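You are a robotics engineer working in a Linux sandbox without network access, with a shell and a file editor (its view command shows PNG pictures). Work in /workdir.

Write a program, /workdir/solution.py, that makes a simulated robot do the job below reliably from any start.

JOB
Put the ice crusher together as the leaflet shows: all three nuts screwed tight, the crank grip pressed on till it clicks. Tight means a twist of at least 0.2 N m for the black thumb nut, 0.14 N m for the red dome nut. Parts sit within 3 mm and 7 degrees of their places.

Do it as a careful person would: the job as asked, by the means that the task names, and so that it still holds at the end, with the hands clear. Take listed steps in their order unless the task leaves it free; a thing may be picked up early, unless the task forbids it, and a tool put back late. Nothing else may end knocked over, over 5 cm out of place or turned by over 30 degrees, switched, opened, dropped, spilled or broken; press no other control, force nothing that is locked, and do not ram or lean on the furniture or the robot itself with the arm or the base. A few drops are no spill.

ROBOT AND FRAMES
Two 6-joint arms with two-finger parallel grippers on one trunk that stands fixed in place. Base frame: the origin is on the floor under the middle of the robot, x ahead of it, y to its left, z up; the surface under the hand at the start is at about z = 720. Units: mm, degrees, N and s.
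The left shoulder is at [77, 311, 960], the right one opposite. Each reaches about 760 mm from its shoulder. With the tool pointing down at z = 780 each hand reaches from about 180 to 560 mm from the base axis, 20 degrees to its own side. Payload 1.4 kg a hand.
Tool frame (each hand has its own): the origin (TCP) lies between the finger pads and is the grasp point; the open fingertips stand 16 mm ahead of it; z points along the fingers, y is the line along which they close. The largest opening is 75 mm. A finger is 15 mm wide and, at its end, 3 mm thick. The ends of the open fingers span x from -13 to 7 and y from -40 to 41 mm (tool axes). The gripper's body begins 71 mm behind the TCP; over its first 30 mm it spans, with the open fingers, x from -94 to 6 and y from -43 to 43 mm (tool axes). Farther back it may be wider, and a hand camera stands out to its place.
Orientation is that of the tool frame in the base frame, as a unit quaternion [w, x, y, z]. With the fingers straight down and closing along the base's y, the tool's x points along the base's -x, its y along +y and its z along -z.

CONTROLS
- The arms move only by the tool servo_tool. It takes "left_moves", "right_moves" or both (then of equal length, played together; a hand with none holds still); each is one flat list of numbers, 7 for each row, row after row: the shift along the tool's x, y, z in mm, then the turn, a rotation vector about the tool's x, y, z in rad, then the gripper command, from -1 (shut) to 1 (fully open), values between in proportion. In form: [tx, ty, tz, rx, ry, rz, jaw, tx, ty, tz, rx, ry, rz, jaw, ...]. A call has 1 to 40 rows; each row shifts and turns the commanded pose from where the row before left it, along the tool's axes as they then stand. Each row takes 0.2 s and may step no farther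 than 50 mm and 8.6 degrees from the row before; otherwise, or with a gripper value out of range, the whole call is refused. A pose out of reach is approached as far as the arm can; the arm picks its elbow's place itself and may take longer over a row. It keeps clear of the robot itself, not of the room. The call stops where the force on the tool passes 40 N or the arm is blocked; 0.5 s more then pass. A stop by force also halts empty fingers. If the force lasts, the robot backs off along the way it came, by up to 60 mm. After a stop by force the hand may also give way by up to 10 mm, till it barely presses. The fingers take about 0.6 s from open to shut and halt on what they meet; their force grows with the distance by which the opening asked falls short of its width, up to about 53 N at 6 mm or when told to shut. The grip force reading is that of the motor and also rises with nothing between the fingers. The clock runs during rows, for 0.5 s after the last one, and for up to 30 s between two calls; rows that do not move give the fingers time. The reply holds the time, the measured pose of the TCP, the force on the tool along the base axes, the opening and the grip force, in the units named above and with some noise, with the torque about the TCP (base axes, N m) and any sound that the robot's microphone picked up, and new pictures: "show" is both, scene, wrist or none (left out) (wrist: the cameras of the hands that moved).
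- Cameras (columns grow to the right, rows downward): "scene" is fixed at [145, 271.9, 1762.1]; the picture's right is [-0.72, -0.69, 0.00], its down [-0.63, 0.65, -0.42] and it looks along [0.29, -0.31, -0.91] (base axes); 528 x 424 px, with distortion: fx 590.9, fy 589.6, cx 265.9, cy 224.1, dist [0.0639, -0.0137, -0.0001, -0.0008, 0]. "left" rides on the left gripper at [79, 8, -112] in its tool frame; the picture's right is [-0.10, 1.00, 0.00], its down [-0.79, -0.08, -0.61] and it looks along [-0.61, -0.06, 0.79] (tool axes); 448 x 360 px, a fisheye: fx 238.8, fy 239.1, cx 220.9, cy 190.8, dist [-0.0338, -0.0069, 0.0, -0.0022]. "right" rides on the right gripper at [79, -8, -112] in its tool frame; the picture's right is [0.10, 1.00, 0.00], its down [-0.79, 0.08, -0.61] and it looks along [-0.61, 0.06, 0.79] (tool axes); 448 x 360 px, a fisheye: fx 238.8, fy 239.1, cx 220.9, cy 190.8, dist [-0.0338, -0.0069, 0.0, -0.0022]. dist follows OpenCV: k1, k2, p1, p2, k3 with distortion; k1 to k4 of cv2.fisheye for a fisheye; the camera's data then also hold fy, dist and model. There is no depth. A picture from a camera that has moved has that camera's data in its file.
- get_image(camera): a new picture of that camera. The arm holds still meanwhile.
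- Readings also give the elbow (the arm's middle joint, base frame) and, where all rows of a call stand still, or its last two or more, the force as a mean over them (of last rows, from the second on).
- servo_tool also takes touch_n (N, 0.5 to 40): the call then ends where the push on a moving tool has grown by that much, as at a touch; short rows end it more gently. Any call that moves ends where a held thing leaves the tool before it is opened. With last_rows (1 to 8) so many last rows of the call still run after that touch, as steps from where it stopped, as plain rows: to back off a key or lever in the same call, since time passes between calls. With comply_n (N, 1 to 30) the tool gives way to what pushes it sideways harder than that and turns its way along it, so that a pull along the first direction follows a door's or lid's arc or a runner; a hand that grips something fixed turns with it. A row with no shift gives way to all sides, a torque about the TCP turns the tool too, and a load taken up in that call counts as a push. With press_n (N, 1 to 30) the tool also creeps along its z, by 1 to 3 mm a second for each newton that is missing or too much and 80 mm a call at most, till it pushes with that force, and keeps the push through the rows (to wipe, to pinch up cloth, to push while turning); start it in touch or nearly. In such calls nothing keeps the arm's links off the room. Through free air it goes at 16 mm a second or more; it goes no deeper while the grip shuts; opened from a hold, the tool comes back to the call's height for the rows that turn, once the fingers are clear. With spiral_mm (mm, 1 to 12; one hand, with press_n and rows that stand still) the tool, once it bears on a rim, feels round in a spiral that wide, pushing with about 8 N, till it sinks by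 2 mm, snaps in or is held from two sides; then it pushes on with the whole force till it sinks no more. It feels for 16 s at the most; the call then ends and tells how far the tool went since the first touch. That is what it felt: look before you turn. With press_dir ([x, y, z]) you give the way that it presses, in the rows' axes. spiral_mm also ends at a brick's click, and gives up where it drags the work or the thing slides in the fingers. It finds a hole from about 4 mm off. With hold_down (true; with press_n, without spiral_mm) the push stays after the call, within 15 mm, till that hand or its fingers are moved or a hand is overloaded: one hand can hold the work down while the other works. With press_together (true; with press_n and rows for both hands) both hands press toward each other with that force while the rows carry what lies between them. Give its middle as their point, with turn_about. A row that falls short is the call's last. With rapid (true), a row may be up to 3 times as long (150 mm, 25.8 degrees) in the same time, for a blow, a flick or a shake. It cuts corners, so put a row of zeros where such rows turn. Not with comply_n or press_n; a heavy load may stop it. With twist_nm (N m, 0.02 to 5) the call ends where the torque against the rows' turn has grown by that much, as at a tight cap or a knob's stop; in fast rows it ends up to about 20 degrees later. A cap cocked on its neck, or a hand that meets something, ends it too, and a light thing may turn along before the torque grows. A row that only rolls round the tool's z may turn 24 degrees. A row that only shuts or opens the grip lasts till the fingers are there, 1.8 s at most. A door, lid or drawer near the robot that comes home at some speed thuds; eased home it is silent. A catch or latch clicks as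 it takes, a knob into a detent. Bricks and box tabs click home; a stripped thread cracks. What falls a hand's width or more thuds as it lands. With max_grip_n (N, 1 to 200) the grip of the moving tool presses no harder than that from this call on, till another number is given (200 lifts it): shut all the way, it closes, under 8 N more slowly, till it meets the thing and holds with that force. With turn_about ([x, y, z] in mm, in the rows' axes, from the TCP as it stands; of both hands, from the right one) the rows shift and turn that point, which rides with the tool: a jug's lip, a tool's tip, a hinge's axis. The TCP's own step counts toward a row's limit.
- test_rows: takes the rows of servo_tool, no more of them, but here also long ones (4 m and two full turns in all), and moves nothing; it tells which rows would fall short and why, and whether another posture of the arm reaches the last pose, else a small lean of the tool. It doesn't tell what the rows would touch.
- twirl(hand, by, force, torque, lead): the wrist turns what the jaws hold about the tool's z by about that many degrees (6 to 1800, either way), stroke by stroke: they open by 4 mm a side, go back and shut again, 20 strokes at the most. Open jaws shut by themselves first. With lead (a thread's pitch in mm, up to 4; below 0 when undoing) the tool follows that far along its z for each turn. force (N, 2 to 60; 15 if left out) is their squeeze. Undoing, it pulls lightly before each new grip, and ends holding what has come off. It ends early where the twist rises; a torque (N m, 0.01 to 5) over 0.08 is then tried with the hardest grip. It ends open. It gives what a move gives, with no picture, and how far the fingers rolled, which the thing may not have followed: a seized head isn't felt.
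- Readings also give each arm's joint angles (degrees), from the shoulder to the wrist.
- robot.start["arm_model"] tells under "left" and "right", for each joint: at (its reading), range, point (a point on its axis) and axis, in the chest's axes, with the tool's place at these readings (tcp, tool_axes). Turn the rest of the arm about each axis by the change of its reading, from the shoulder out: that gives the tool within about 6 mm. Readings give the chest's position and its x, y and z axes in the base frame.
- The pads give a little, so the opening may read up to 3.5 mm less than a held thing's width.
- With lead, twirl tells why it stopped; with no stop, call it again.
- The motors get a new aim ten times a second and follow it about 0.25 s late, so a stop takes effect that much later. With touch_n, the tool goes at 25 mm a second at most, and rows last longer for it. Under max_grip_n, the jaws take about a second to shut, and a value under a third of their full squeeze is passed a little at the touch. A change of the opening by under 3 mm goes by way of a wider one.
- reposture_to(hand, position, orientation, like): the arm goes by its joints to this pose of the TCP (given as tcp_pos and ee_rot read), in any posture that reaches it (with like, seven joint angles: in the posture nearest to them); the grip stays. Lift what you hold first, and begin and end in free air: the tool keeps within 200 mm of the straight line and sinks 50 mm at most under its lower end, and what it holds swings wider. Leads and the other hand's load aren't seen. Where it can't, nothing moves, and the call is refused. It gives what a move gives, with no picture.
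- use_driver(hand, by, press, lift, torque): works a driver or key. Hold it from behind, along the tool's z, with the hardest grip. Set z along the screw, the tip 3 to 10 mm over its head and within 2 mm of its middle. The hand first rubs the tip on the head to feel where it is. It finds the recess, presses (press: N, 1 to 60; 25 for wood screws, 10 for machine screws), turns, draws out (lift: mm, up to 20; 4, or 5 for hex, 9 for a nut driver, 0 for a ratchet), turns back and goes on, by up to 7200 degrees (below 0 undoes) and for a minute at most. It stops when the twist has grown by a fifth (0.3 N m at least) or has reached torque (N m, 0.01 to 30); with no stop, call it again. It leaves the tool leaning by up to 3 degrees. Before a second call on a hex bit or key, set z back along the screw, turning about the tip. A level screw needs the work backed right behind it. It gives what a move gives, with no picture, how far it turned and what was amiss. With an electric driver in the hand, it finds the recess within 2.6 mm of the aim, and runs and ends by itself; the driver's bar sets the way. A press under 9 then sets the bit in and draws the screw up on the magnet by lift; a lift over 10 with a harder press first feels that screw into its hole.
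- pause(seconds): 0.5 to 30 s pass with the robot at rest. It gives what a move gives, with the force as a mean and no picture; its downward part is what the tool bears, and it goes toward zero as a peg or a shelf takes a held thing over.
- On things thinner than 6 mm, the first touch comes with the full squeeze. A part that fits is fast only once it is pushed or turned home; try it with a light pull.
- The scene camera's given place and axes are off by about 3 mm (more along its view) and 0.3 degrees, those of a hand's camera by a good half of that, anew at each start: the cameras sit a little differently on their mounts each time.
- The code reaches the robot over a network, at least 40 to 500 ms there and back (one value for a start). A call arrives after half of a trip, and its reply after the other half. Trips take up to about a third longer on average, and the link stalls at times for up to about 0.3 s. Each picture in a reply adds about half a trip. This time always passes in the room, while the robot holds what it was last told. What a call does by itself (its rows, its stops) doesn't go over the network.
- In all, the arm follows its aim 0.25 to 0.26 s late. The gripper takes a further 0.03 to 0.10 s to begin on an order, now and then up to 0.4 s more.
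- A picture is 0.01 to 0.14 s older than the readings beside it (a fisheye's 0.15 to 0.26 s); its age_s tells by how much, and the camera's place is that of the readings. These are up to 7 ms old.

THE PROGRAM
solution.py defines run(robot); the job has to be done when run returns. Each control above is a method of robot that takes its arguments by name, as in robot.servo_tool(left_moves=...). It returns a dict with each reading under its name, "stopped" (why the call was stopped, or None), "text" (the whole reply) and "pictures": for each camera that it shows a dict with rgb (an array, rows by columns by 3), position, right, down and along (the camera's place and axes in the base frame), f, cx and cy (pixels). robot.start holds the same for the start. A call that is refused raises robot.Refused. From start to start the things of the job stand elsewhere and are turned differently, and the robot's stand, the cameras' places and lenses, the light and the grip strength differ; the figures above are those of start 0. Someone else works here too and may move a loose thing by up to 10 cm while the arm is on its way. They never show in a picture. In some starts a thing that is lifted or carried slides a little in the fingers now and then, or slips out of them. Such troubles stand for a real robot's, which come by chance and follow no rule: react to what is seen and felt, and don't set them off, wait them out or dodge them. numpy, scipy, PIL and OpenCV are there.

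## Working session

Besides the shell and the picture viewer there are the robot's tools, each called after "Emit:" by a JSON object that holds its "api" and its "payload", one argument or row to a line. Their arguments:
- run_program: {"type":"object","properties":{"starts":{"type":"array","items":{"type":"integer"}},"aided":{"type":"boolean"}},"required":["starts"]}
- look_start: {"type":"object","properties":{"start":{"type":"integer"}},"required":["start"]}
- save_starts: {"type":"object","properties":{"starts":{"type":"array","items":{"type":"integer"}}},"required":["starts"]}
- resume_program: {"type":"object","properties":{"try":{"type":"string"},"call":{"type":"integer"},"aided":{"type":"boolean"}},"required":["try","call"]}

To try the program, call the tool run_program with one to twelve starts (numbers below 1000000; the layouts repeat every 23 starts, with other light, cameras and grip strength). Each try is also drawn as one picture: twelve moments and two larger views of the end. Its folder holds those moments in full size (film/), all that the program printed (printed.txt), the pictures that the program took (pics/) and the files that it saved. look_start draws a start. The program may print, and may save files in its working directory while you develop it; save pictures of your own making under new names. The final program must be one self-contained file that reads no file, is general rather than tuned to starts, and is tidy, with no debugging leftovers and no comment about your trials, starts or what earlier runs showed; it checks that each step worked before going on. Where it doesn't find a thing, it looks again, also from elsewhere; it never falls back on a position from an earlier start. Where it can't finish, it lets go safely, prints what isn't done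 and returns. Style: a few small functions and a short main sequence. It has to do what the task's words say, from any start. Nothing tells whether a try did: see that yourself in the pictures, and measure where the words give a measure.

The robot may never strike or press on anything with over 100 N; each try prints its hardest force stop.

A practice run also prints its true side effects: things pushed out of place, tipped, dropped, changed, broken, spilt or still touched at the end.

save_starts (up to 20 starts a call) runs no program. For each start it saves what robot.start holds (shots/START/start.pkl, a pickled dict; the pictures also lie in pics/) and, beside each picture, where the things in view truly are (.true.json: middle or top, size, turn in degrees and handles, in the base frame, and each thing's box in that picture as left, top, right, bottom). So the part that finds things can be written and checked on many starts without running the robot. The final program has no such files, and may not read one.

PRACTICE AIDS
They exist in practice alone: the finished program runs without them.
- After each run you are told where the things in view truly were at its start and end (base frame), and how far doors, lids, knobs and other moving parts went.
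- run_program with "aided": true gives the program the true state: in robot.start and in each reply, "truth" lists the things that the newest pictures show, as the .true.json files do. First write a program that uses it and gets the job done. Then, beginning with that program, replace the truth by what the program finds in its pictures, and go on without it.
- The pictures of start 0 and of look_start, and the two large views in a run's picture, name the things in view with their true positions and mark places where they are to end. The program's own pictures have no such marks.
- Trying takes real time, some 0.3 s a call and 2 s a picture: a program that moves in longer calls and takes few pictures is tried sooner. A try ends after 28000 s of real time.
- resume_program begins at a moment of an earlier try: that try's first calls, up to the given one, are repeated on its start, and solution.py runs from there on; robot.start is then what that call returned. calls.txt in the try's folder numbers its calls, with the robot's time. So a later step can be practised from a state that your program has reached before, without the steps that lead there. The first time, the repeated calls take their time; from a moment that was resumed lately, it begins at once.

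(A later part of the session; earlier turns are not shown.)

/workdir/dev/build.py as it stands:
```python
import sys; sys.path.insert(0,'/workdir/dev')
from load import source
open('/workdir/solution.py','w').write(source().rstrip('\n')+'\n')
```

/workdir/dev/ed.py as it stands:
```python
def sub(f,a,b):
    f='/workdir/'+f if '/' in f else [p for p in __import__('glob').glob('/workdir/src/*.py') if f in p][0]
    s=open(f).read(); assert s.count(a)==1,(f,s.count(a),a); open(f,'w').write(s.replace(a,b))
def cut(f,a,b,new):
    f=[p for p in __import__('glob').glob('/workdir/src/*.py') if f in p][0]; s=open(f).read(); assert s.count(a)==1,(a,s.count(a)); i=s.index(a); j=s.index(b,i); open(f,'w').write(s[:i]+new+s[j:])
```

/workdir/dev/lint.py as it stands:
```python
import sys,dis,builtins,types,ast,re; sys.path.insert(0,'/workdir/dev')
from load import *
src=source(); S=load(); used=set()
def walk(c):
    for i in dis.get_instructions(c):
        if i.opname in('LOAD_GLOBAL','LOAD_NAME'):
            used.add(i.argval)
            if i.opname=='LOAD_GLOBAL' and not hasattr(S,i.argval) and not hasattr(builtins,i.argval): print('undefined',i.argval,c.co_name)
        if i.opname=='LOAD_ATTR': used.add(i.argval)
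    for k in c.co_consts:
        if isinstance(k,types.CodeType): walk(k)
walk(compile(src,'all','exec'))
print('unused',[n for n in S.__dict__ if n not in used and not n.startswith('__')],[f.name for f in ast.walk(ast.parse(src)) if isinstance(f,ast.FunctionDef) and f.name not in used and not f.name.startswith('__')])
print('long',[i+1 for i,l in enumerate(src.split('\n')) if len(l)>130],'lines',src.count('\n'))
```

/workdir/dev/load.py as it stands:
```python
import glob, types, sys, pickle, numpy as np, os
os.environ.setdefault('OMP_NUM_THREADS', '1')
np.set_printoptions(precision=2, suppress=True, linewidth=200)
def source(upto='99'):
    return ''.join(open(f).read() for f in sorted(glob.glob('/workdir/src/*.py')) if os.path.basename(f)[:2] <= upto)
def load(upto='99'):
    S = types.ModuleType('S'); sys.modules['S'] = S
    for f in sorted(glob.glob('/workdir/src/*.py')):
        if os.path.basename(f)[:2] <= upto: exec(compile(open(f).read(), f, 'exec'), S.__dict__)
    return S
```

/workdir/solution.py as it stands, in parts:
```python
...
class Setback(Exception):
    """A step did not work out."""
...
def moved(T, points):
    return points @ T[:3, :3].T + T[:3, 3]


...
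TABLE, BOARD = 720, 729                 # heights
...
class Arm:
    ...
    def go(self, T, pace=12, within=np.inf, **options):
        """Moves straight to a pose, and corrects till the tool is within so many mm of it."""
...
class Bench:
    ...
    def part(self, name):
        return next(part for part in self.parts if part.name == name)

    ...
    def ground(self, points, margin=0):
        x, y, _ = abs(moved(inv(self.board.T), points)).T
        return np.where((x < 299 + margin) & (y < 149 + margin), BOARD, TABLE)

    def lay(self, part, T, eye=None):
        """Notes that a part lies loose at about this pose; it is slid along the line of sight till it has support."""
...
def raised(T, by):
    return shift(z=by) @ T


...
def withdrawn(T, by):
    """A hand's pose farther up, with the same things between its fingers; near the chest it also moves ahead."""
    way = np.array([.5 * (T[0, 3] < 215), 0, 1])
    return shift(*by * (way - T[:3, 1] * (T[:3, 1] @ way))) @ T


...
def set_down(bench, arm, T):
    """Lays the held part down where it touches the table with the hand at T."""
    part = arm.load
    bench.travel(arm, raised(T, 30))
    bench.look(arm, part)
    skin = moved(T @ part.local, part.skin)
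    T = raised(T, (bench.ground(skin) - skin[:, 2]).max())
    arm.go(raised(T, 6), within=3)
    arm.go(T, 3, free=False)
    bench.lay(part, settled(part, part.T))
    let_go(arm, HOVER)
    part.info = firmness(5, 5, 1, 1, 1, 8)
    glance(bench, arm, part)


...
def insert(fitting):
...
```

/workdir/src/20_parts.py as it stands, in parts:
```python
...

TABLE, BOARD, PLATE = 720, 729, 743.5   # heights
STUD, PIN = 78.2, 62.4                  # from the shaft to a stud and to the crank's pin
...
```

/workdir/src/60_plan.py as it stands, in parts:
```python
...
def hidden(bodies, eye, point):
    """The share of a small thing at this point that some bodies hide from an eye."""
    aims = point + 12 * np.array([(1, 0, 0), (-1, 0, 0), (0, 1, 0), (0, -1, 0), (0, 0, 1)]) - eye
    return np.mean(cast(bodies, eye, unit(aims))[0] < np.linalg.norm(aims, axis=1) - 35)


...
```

```bash
cd /workdir && python3 - <<'E'
import sys; sys.path.insert(0,'dev')
from ed import *
sub('20_','720, 729, 743.5','720, 729, 744.5')
sub('70_','''    arm.go(raised(T, 6), within=3)
    arm.go(T, 3, free=False)
    bench.lay(part, settled''','''    arm.go(raised(T, 6), within=3)
    if (arm.hand.T - T)[2, 3] > 20 and not bench.mishaps:
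        bench.kept_free.append(skin)
        raise Setback(f'something lies where the {part.name} was to be laid')
    arm.go(T, 3, free=False)
    bench.lay(part, settled''')
E
python3 dev/build.py; python3 dev/lint.py; rm -rf __pycache__; awk 'length>128' solution.py | head; wc solution.py; cp solution.py tmp/solution_044.py; rm -rf tmp/src_044; cp -r src tmp/src_044; diff tmp/solution_040.py solution.py
```

```text
unused [] ['rated']
long [] lines 2274
                    cost += 2 * hidden(self.room.bodies, (withdrawn(T, 20) @ arm.camera.local)[:3, 3], moved(part.T, part.middle))
    return radii[0] < reach and radii.max() < reach + 25 and points[:, 0].min() > 300 and bench.ground(points, -5).min() == BOARD
  2274  14506 112768 solution.py
247c247
< TABLE, BOARD = 720, 729                 # heights
---
> TABLE, BOARD, PLATE = 720, 729, 744.5   # heights
777c777
<             if k >= len(poses) - 2 or np.linalg.norm(self.reply[self.side + '_contact_force']) > 30:
---
>             if k >= len(poses) - 2 or np.linalg.norm(self.reply[self.side + '_contact_force']) > 25:
838,839c838,839
<         bodies = [b for b in bench.known + bench.furniture if without not in b.chain() and not bench.holder(b)]
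<         self.ground, self.points = bench.ground, np.vstack([moved(b.T, b.skin) for b in bodies])
---
>         self.bodies = [b for b in bench.known + bench.furniture if without not in b.chain() and not bench.holder(b)]
>         self.ground, self.points = bench.ground, np.vstack([moved(b.T, b.skin) for b in self.bodies])
888a889,893
>     def on_plate(self, part, T):
>         """Whether a small part at T has fallen on the stand's plate."""
>         stand = self.part('stand')
>         return part.radius < 25 and stand in self.known and all(abs(moved(inv(stand.T) @ T, part.middle))[:2] < (99, 59))
> 
890a896
>         lowest = PLATE * self.on_plate(part, T)
893,894c899,900
<             ray = UP if eye is None else unit(eye - skin.mean(0))
<             T = shift(*ray * (self.ground(skin) - skin[:, 2]).max() / ray[2]) @ T
---
>             ray, floor = UP if eye is None else unit(eye - skin.mean(0)), self.ground(skin).clip(lowest)
>             T = shift(*ray * (floor - skin[:, 2]).max() / ray[2]) @ T
897c903
<             part.put(shift(*T[:2, 3], self.ground(skin).max()) @ spin(2, heading(T[:2, 0])), None, FLAT)
---
>             part.put(shift(*T[:2, 3], floor.max()) @ spin(2, heading(T[:2, 0])), None, FLAT)
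975c981
< POST = np.array([STUD, 0, 0])
---
> POST, FEET = np.array([STUD, 0, 0]), np.array(list(itertools.product((-82, 82), (-30, 30), [0])))
1006c1012
< def pinches(name, pitches):
---
> def pinches(name, pitches, tips=None):
1011c1017
<     for tip, pitch, s in itertools.product(kind.tips, pitches, SIDES if kind.aside else (1,)):
---
>     for tip, pitch, s in itertools.product(tips or kind.tips, pitches, SIDES if kind.aside else (1,)):
1015a1022,1027
> def hidden(bodies, eye, point):
>     """The share of a small thing at this point that some bodies hide from an eye."""
>     aims = point + 12 * np.array([(1, 0, 0), (-1, 0, 0), (0, 1, 0), (0, -1, 0), (0, 0, 1)]) - eye
>     return np.mean(cast(bodies, eye, unit(aims))[0] < np.linalg.norm(aims, axis=1) - 35)
> 
> 
1052a1065
>         T = part.T @ pinch
1055c1068
<             cost = self.cost(arm, part.T @ pinch, width, (0, 20, HOVER), .3) + risk
---
>             cost = self.cost(arm, T, width, (0, 20, HOVER), .3) + risk
1057,1058c1070,1072
<                 shut = self.room.gap(hand_hulls(arm, span(part, pinch)), part.T @ pinch, 3)
<                 return cost if shut > 1.5 else np.inf, width
---
>                 if part.radius < 25:
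>                     cost += 2 * hidden(self.room.bodies, (withdrawn(T, 20) @ arm.camera.local)[:3, 3], moved(part.T, part.middle))
>                 return cost if self.room.gap(hand_hulls(arm, span(part, pinch)), T, 3) > 1.5 else np.inf, width
1081c1095
< def choose(bench, part, goals):
---
> def choose(bench, part, goals, tips=None):
1085c1099
<     for arm, (pinch, pitch) in itertools.product(bench.arms, pinches(part.name, PITCHES) if tilt_of(part.T) < 45 else ()):
---
>     for arm, (pinch, pitch) in itertools.product(bench.arms if tilt_of(part.T) < 45 else (), pinches(part.name, PITCHES, tips)):
1102c1116
<         floor = bench.ground(waist[None])[0]
---
>         floor = max(bench.ground(waist[None])[0], moved(part.T, part.skin)[:, 2].min())
1249a1264,1269
> def overhang(bench, stand):
>     """The middle of the stand's feet that hang over the board's edge, if several do."""
>     off = FEET[bench.ground(moved(stand.T, FEET)) < BOARD]
>     return off.mean(0) if len(off) > 1 else np.zeros(3)
> 
> 
1251c1271,1272
<     """The (arm, pinch, stand's pose) that pull the post which lags most some way toward its place."""
---
>     """The (arm, pinch, stand's pose) that pull the post which lags most some way toward its place; high up to tip it."""
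>     tips = (90,) if overhang(bench, stand).any() else None
1255c1276
<         plan = choose(bench, stand, [trailed(T, moved(T, POST) + unit(way) * np.clip(np.linalg.norm(way), 10, 55))])
---
>         plan = choose(bench, stand, [trailed(T, moved(T, POST) + unit(way) * np.clip(np.linalg.norm(way), 10, 55))], tips)
1299,1301c1320
<             aims = point + 12 * np.array([(1, 0, 0), (-1, 0, 0), (0, 1, 0), (0, -1, 0), (0, 0, 1)]) - eye
<             hidden = cast(bench.known, eye, unit(aims))[0] < np.linalg.norm(aims, axis=1) - 35
<             options.append((cost + distance * (1 + pitch / 70) / 60 + 2 * hidden.sum(), arm, T))
---
>             options.append((cost + distance * (1 + pitch / 70) / 60 + 10 * hidden(bench.known, eye, point), arm, T))
1331,1333c1350,1352
<     view = bench.look(arm, part)
<     found = support([view], part)
<     if found < least:
---
>     view, others = bench.look(arm, part), [other for other in bench.known if other is not part]
>     found, eye = support([view], part), view.camera.T[:3, 3]
>     if found < least and (part.radius > 25 or hidden(others, eye, moved(part.T, part.middle)) < .7):
1338c1357
<         bench.lay(part, part.T, view.camera.T[:3, 3])
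---
>         bench.lay(part, part.T, eye)
1369c1388
<     lifted = arm.go(withdrawn(below, lift)) and holds(arm, part)
---
>     lifted = arm.go(withdrawn(below, lift)) and holds(arm, part) and (arm.hand.T - below)[2, 3] > lift / 2
1392a1412,1414
>     if (arm.hand.T - T)[2, 3] > 20 and not bench.mishaps:
>         bench.kept_free.append(skin)
>         raise Setback(f'something lies where the {part.name} was to be laid')
1608c1630,1634
< def find_hanging(bench, views, part, seat):
---
> def note_upside_down(nut, seat):
>     nut.put(seat.local @ shift(z=2 * nut.middle[2]) @ spin(0, 180), seat.parent, LEANING)
> 
> 
> def find_hanging(bench, views, part, seat, rise):
1621a1648,1649
>     if part.name == 'nut' and (local - seat.local)[2, 3] < rise - 5:        # upside down, it slides past the thread
>         note_upside_down(part, seat)
1639c1667
<     find_hanging(bench, views[-2:], part, seat)
---
>     find_hanging(bench, views[-2:], part, seat, rise)
1821a1850,1851
>         if self.nut.name == 'nut':
>             note_upside_down(self.nut, self.seat)
1932a1963,1978
> def strays(bench, views, part):
>     """The finds of a small part that may have fallen on the stand's plate, beside the cup."""
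>     stand, finds = bench.part('stand'), []
>     views = sorted(views, key=lambda view: np.linalg.norm((view.camera.T - stand.T)[:3, 3]))[:5]
>     for view in views:
>         view.bodies = list(dict.fromkeys([bench.board, *bench.known, part]))
>     for x, y in [*itertools.product(range(-80, 81, 32), (-40, 40)), (-50, 0), (50, 0)]:
>         part.put(stand.T @ shift(x, y, PLATE - BOARD), None, firmness(7, 7, .05, .05, .05, .05))
>         sweep(views, part, [part])
>         finds.append(verify(bench, views, part, part.T, 0))
>     best = max(finds, key=lambda find: find.edges - 99 * (np.hypot(*(find.middle - stand.T[:3, 3])[:2]) < 36))
>     finds = [verify(bench, views, part, shift(*best.middle[:2], PLATE) @ T, 0)
>              for tilt in (0, *FALLS[part.name]) for T in attitudes(part, tilt)]
>     return [find for find in finds if find.support > 1.6 * PLAIN and find.edges > 8]
> 
> 
1944a1991,1992
>     if part is bench.handled and part.radius < 25:
>         finds += strays(bench, views, part)
2085c2133
<     """Pulls the stand over the board by one of its posts."""
---
>     """Pulls the stand over the board by one of its posts, tipped so that no feet catch on the board's edge."""
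2089c2137,2139
<     arm.haul([T @ held for T in glide(stand.T, goal, 2)])
---
>     way, out = glide(stand.T, goal, 2), overhang(bench, stand)
>     tilts = [from_twist(np.r_[-out, min(k / 2, 2.5) * unit(np.cross(out, UP))]) @ shift(*out) for k in range(len(way))]
>     arm.haul([T @ tilt @ held for T, tilt in zip(way, tilts[::-1])])
2166c2216
<     elif not seated(part) and np.hypot(*(part.T - seat.T)[:2, 3]) < 25:
---
>     elif not seated(part) and np.hypot(*(part.T - seat.T)[:2, 3]) < 25 and not (part.parent and tilt_of(part.T) > 90):
```

```bash
cd /workdir && python3 - <<'E'
import sys; sys.path.insert(0,'dev')
from ed import *
sub('60_','''                    cost += 2 * hidden(self.room.bodies, (withdrawn(T, 20) @ arm.camera.local)[:3, 3], moved(part.T, part.middle))
''','''                    eye = (withdrawn(T, 20) @ arm.camera.local)[:3, 3]
                    cost += 2 * hidden(self.room.bodies, eye, moved(part.T, part.middle))
''')
sub('60_','''    return radii[0] < reach and radii.max() < reach + 25 and points[:, 0].min() > 300 and bench.ground(points, -5).min() == BOARD
''','''    within = radii[0] < reach and radii.max() < reach + 25 and points[:, 0].min() > 300
    return within and bench.ground(points, -5).min() == BOARD
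''')
E
python3 dev/build.py; python3 dev/lint.py; rm -rf __pycache__; awk 'length>124' solution.py | wc -l; cp solution.py tmp/solution_044.py; rm -rf tmp/src_044; cp -r src tmp/src_044; grep -n "open(\|print(\|import " solution.py; cat src/80_find.py
```

```text
unused [] ['rated']
long [] lines 2276
11
6:import collections
7:import contextlib
8:import copy
9:import itertools
11:import cv2
12:import numpy as np
13:from scipy import ndimage
14:from scipy.spatial import ConvexHull, cKDTree
15:from scipy.spatial.transform import Rotation
2251:            print(f'Setback: {trouble}.')
2273:        print('The ice crusher is put together.')
2275:        print(f'Stopped: {trouble}. Not done: {", ".join(name for name, _ in steps)}.')
# ---------------------------------------------------------------- finding things

LAYERS = np.array([3, 7, 11, 15, 20, 26, 32, 38, 48, 58, 68, 82, 96, 112])
PLAIN = .25                             # the least support for a thing that is newly found
STRIKING = .54                          # the same for a fallen crank, which many things resemble
FALLEN = 5                              # by so many edge points a fallen pose must beat an upright one
FALLS = {'nut': (90, 180), 'dome': (90, 180), 'cup': (90, 180), 'bush': (90,), 'ring': (90,), 'rotor': (90,), 'grip': (90,),
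         'housing': (108,), 'crank': (-90, 90, 180)}
EASIEST_FIRST = ('stand', 'housing', 'lid', 'hopper', 'bush', 'dome', 'grip', 'nut', 'ring', 'cup', 'crank', 'rotor')
LOOK_ALIKES = {'nut': 'grip', 'grip': 'nut'}
Find = collections.namedtuple('Find', 'support T middle edges score')


def attitudes(body, tilt):
    """The poses in which a body may lie with its axis tilted so far and its middle over the origin."""
    lying = spin(0, tilt) @ shift(*-body.middle)
    lying = raised(lying, -moved(lying, body.skin)[:, 2].min())
    winged = body.name in WINGED
    yaws = range(0, 360 if body.name == 'crank' or tilt % 180 else 180 if winged else 1, (12 if winged else 20) if tilt else 6)
    return [spin(2, yaw) @ lying for yaw in yaws]


class Lattice:
    """Points over the table, and how well some views agree on a material at them, apart from the known parts."""

    def __init__(self, bench, views, half=(500, 340), step=4):
        self.views, self.frame, self.step, self.maps = views, bench.board.T, step, {}
        self.floor = moved(self.frame, np.mgrid[-half[0]:half[0]:step, -half[1]:half[1]:step, :1][..., 0].transpose(1, 2, 0))
        self.floor[..., 2] = bench.ground(self.floor.reshape(-1, 3)).reshape(self.floor.shape[:2])
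        things, above = [*bench.known, bench.leaflet] if bench.board.info is not None else [], moved(self.frame, 9000 * UP)
        self.shown = [np.float32(view.usable & ~view.covered(things, 1)) for view in views]
        under = cast(things, above, unit(self.floor - above).reshape(-1, 3))[1].reshape(self.floor.shape[:2]) >= 0
        self.free = ~ndimage.binary_fill_holes(under)
        if things:
            self.free &= np.maximum.accumulate((self.agreement('wood', 0) > .4).sum(0) > 15)

    def agreement(self, look, layer):
        if (look, layer) not in self.maps:
            total, count = np.log(.1), 1
            for view, shown in zip(self.views, self.shown):
                pixels = view.project(self.floor + LAYERS[layer] * UP)
                weight = 2 * lookup(shown, pixels)
                total, count = total + weight * lookup(view.materials[look], pixels), count + weight
            self.maps[look, layer] = np.exp(total / count)
        return self.maps[look, layer]

    def match(self, skins, turn):
        """For each place: how much better a body, so turned, agrees with the views than the space around it does."""
        skins = [(look, moved(turn, skin)) for look, skin in skins]
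        reach, score = int(max(abs(skin[:, :2]).max() for _, skin in skins) / self.step) + 5, 0
        shapes = {look: np.zeros((len(LAYERS), 2 * reach + 1, 2 * reach + 1), bool) for look, _ in skins}
        for look, skin in skins:
            i, j = (skin[:, :2] / self.step + reach).round().astype(int).T
            shapes[look][abs(skin[:, 2:] - LAYERS).argmin(1), i, j] = True
        solid = np.any(list(shapes.values()), axis=0)
        halo = ndimage.maximum_filter(solid, (1, 7, 7)) & ~ndimage.maximum_filter(solid, 3)
        for look, shape in shapes.items():
            for k in np.flatnonzero(shape.any((1, 2))):
                kernel = shape[k] - halo[k] * min(shape[k].sum() / halo[k].sum().clip(1), 1.)
                score = score + cv2.filter2D(self.agreement(look, k), -1, kernel, borderType=cv2.BORDER_REPLICATE)
        return score / solid.sum()

    def candidates(self, body, tilt, count):
        """The likeliest poses of a body whose axis is tilted so far, each with its score."""
        skins = [(s.look, s.skin(self.step * .7)) for s in body.solids if s.look in TINTS]
        turns = attitudes(body, tilt)
        scores = np.array([self.match(skins, turn) for turn in turns])
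        best = scores.max(0) * self.free
        peaks = sorted(np.argwhere(best == ndimage.maximum_filter(best, 9)), key=lambda cell: -best[tuple(cell)])
        return [(best[i, j], pose(self.floor[i, j], self.frame[:3, :3]) @ turns[scores[:, i, j].argmax()])
                for i, j in peaks[:count]]


def leanings(bench, part, T):
    """The ways in which a part at about this pose may rest: flat, or leaning on the board's edge."""
    skin = moved(T, part.skin)
    out = moved(inv(bench.board.T), skin.mean(0))[:2] / [299, 149]
    axis = bench.board.T[:3, :3] @ np.cross(UP, np.r_[np.sign(out) * (abs(out) == abs(out).max()), 0])
    for lean in (0, 12, 24) if np.ptp(bench.ground(skin)) and part.name != 'stand' else (0,):
        leant = from_twist(np.r_[skin.mean(0), lean * axis]) @ shift(*-skin.mean(0)) @ T
        points = moved(leant, part.skin)
        yield raised(leant, (bench.ground(points) - points[:, 2]).max())


def verify(bench, views, part, T, score):
    """Fits a part to the nearest views from a first guess."""
    middle = moved(T, part.middle)
    views = [view for view in views if view.holds(view.project(middle[None]))[0]]
    views = sorted(views, key=lambda view: np.linalg.norm(view.camera.T[:3, 3] - middle))[:4]
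    own = adjoint(inv(T) @ shift(*middle))
    part.put(T, None, np.linalg.inv(own @ np.diag([4, 4, 1, 3, 3, 6]) ** 2 @ own.T))
    for view in views:
        view.bodies = [bench.board, *bench.known]
    fit(views, [part], [part], (5, 3, 2))
    return Find(support(views, part), part.T, moved(part.T, part.middle), (evidence(views, part) - .25).sum(), score)


def sightings(bench, lattice, body):
    """The likeliest finds of a body, whichever way up, where nothing else is."""
    guesses = [guess for tilt in (0, *FALLS.get(body.name, ())) for guess in lattice.candidates(body, tilt, 3 if tilt else 7)]
    least = .35 * max(score for score, _ in guesses)
    finds = [verify(bench, lattice.views, body, trial, score)
             for score, T in guesses if score >= least for trial in leanings(bench, body, T)]
    taken = cKDTree(Room(bench, body).points)
    return [find for find in finds if np.mean(taken.query(moved(find.T, body.skin))[0] < 4) < .2
            and (body.name != 'crank' or tilt_of(find.T) < 45 or find.support > STRIKING)]


def strays(bench, views, part):
    """The finds of a small part that may have fallen on the stand's plate, beside the cup."""
    stand, finds = bench.part('stand'), []
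    views = sorted(views, key=lambda view: np.linalg.norm((view.camera.T - stand.T)[:3, 3]))[:5]
    for view in views:
        view.bodies = list(dict.fromkeys([bench.board, *bench.known, part]))
    for x, y in [*itertools.product(range(-80, 81, 32), (-40, 40)), (-50, 0), (50, 0)]:
        part.put(stand.T @ shift(x, y, PLATE - BOARD), None, firmness(7, 7, .05, .05, .05, .05))
        sweep(views, part, [part])
        finds.append(verify(bench, views, part, part.T, 0))
    best = max(finds, key=lambda find: find.edges - 99 * (np.hypot(*(find.middle - stand.T[:3, 3])[:2]) < 36))
    finds = [verify(bench, views, part, shift(*best.middle[:2], PLATE) @ T, 0)
             for tilt in (0, *FALLS[part.name]) for T in attitudes(part, tilt)]
    return [find for find in finds if find.support > 1.6 * PLAIN and find.edges > 8]


def beside(finds, other):
    return [find for find in finds if np.hypot(*(find.middle - other.middle)[:2]) < 12]


def detect(bench, views, part):
    """Looks for a part all over some views; tells whether it is found."""
    before, alike = part.T, LOOK_ALIKES.get(part.name)
    part.put(before)
    lattice = Lattice(bench, views)
    others = sightings(bench, lattice, Body(alike, SHAPES[alike])) if alike else []
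    finds = [find for find in sightings(bench, lattice, part)
             if not any(other.support > find.support + .03 for other in beside(others, find))]
    if part is bench.handled and part.radius < 25:
        finds += strays(bench, views, part)
    best = max(finds, key=lambda find: find.support + find.score / 2, default=None)
    if best is None or best.support < PLAIN:
        part.put(before)
        return False
    rivals = beside(finds, best)
    if part.radius < 25 and any(45 < tilt_of(find.T) < 135 and find.support > .7 * best.support for find in rivals):
        floor = shift(*best.middle[:2], bench.ground(best.middle[None])[0])
        rivals += [verify(bench, views, part, floor @ T, 0) for T in attitudes(part, 90)]
    bench.lay(part, max(rivals, key=lambda find: find.edges - FALLEN * (tilt_of(find.T) > 45)).T)
    return True


def overview(bench):
    """Views from high up, which need nothing to be known."""
    views = []
    for arm in bench.arms:
        for turn, reach in ((15, 270), (-35, 340)):
            bench.visit(arm, arm.model.shoulder @ spin(2, turn * arm.sign) @ shift(reach, 0, 15) @ aimed(0, 0))
            view = bench.shoot(arm)
            sweep([view], arm.camera, arm.fingers)
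            fit([view], [arm.camera], arm.fingers, (6, 4, 2))
            views.append(view.freeze(arm, bench.chest))
    return views


def find_board(bench, views):
    """Finds the board, and by it the true poses from which the views were taken."""
    bench.board.put(shift(430, 0, TABLE) @ spin(2, -90))
    T = Lattice(bench, views, (750, 380), 8).candidates(bench.board, 0, 1)[0][1]
    T = pose((*T[:2, 3], TABLE), T[:3, :3]) @ spin(2, 180 * (T[:2, 1] @ T[:2, 3] < 0))
    free, results = [bench.board] + [view.camera.parent for view in views], []
    for guess in (0, -30, 30):
        bench.board.put(T @ shift(guess), None, firmness(40, 40, .05, .05, .05, 8))
        for view, hand in zip(views, free[1:]):
            view.bodies, hand.local = [bench.board], hand.belief
        for reaches in ((12, 8, 5), (8, 5, 3, 2)):
            for view, hand in zip(views, free[1:]):
                sweep([view], hand)
            fit(views, free, None, reaches)
        offs = [(to_twist(inv(hand.belief) @ hand.local), hand.info) for hand in free[1:]]
        doubt = sum(off @ info @ off for off, info in offs) / 250
        results.append((support(views, bench.board) - doubt, [body.local for body in free]))
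    found, poses = max(results, key=lambda result: result[0])
    for body, local in zip(free, poses):
        body.local = local
    if found < .2:
        raise Setback('the board is nowhere to be seen')


def look_over(bench, points, skip=0, distances=(230, 270)):
    """Views onto some points of the table."""
    views, plans = [], []
    for point in points:
        with contextlib.suppress(Setback):
            plans.append(choose_view(bench, point, bench.arms, skip, distances))
    for arm, T in sorted(plans, key=lambda plan: plan[0].sign):
        with contextlib.suppress(Setback):
            bench.visit(arm, T)
            views.append(bench.look(arm).freeze(arm, bench.chest))
    return views


def all_over(bench):
    return moved(bench.board.T, np.array(list(itertools.product((-230, 0, 230), (-100, 100), [0]))))


def make_sure(bench, views, part):
    """What a black part is, and which way up it or a fallen one lies, shows only from close by; tells whether it is found."""
    for _ in range(3):
        if part.name not in LOOK_ALIKES and tilt_of(part.T) < 45:
            break
        middle = moved(part.T, part.middle)
        views = views + look_over(bench, [middle], 0, (45, 80, 130, 200))
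        if not detect(bench, views, part) or np.linalg.norm(moved(part.T, part.middle) - middle) < 25:
            break
    return part in bench.known


def search(bench, part):
    """Finds a part that is not where it was: nearby at first, then all over the table."""
    near, views = np.r_[part.T[:2, 3], BOARD + 70 * (part.name == 'stand')], []
    part.put(part.T)
    for attempt in range(4):
        around = near + np.array([(0, 0, 0), (-50, 80, 0), (-50, -80, 0)])
        views += look_over(bench, all_over(bench) if attempt % 2 else around, attempt // 2)
        if views and detect(bench, views, part) and make_sure(bench, views, part):
            return
    raise Setback(f'the {part.name} is nowhere to be seen')


def realign(bench, views):
    """The board's edges alone may leave a view astray along them: measures its pose again by all that is known."""
    for view in views:
        hand, finds, view.bodies = view.camera.parent, [], [bench.board, *bench.known]
        for start in (hand.local, hand.belief):
            hand.local = start
            sweep([view], hand)
            fit([view], [hand], None, (6, 3, 2))
            finds.append((support([view], *view.bodies), hand.local))
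        hand.local = max(finds, key=lambda find: find[0])[1]


def find_leaflet(bench, views):
    """It stands somewhere behind the board, and the hands must keep off it."""
    leaflet, finds = bench.leaflet, []
    for view in views:
        view.bodies = [*bench.known, leaflet]
    for x in range(-150, 151, 50):
        leaflet.put(shift(x, 340), bench.board, firmness(20, 20, .05, .05, .05, 5))
        sweep(views, leaflet, [leaflet])
        fit(views, [leaflet], [leaflet], (6, 3, 2))
        finds.append((support(views, leaflet), leaflet.local))
    leaflet.put(max(finds, key=lambda find: find[0])[1], bench.board)


def identify(bench, views):
    """Finds all the parts in some views."""
    realign(bench, views)
    find_leaflet(bench, views)
    for part in sorted(bench.parts, key=lambda part: EASIEST_FIRST.index(part.name)):
        detect(bench, views, part)
        if part.name == 'hopper':
            realign(bench, views)


def survey(bench):
    """Finds the board and the stand from high up, and then all the parts from nearer."""
    views = overview(bench)
    find_board(bench, views)
    for part in bench.parts:
        part.put(bench.board.T)
    detect(bench, views, bench.part('stand'))
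    views += look_over(bench, all_over(bench))
    identify(bench, views)
    for part in [part for part in bench.parts if part not in bench.known or not make_sure(bench, views, part)]:
        with contextlib.suppress(Setback):
            search(bench, part)
```

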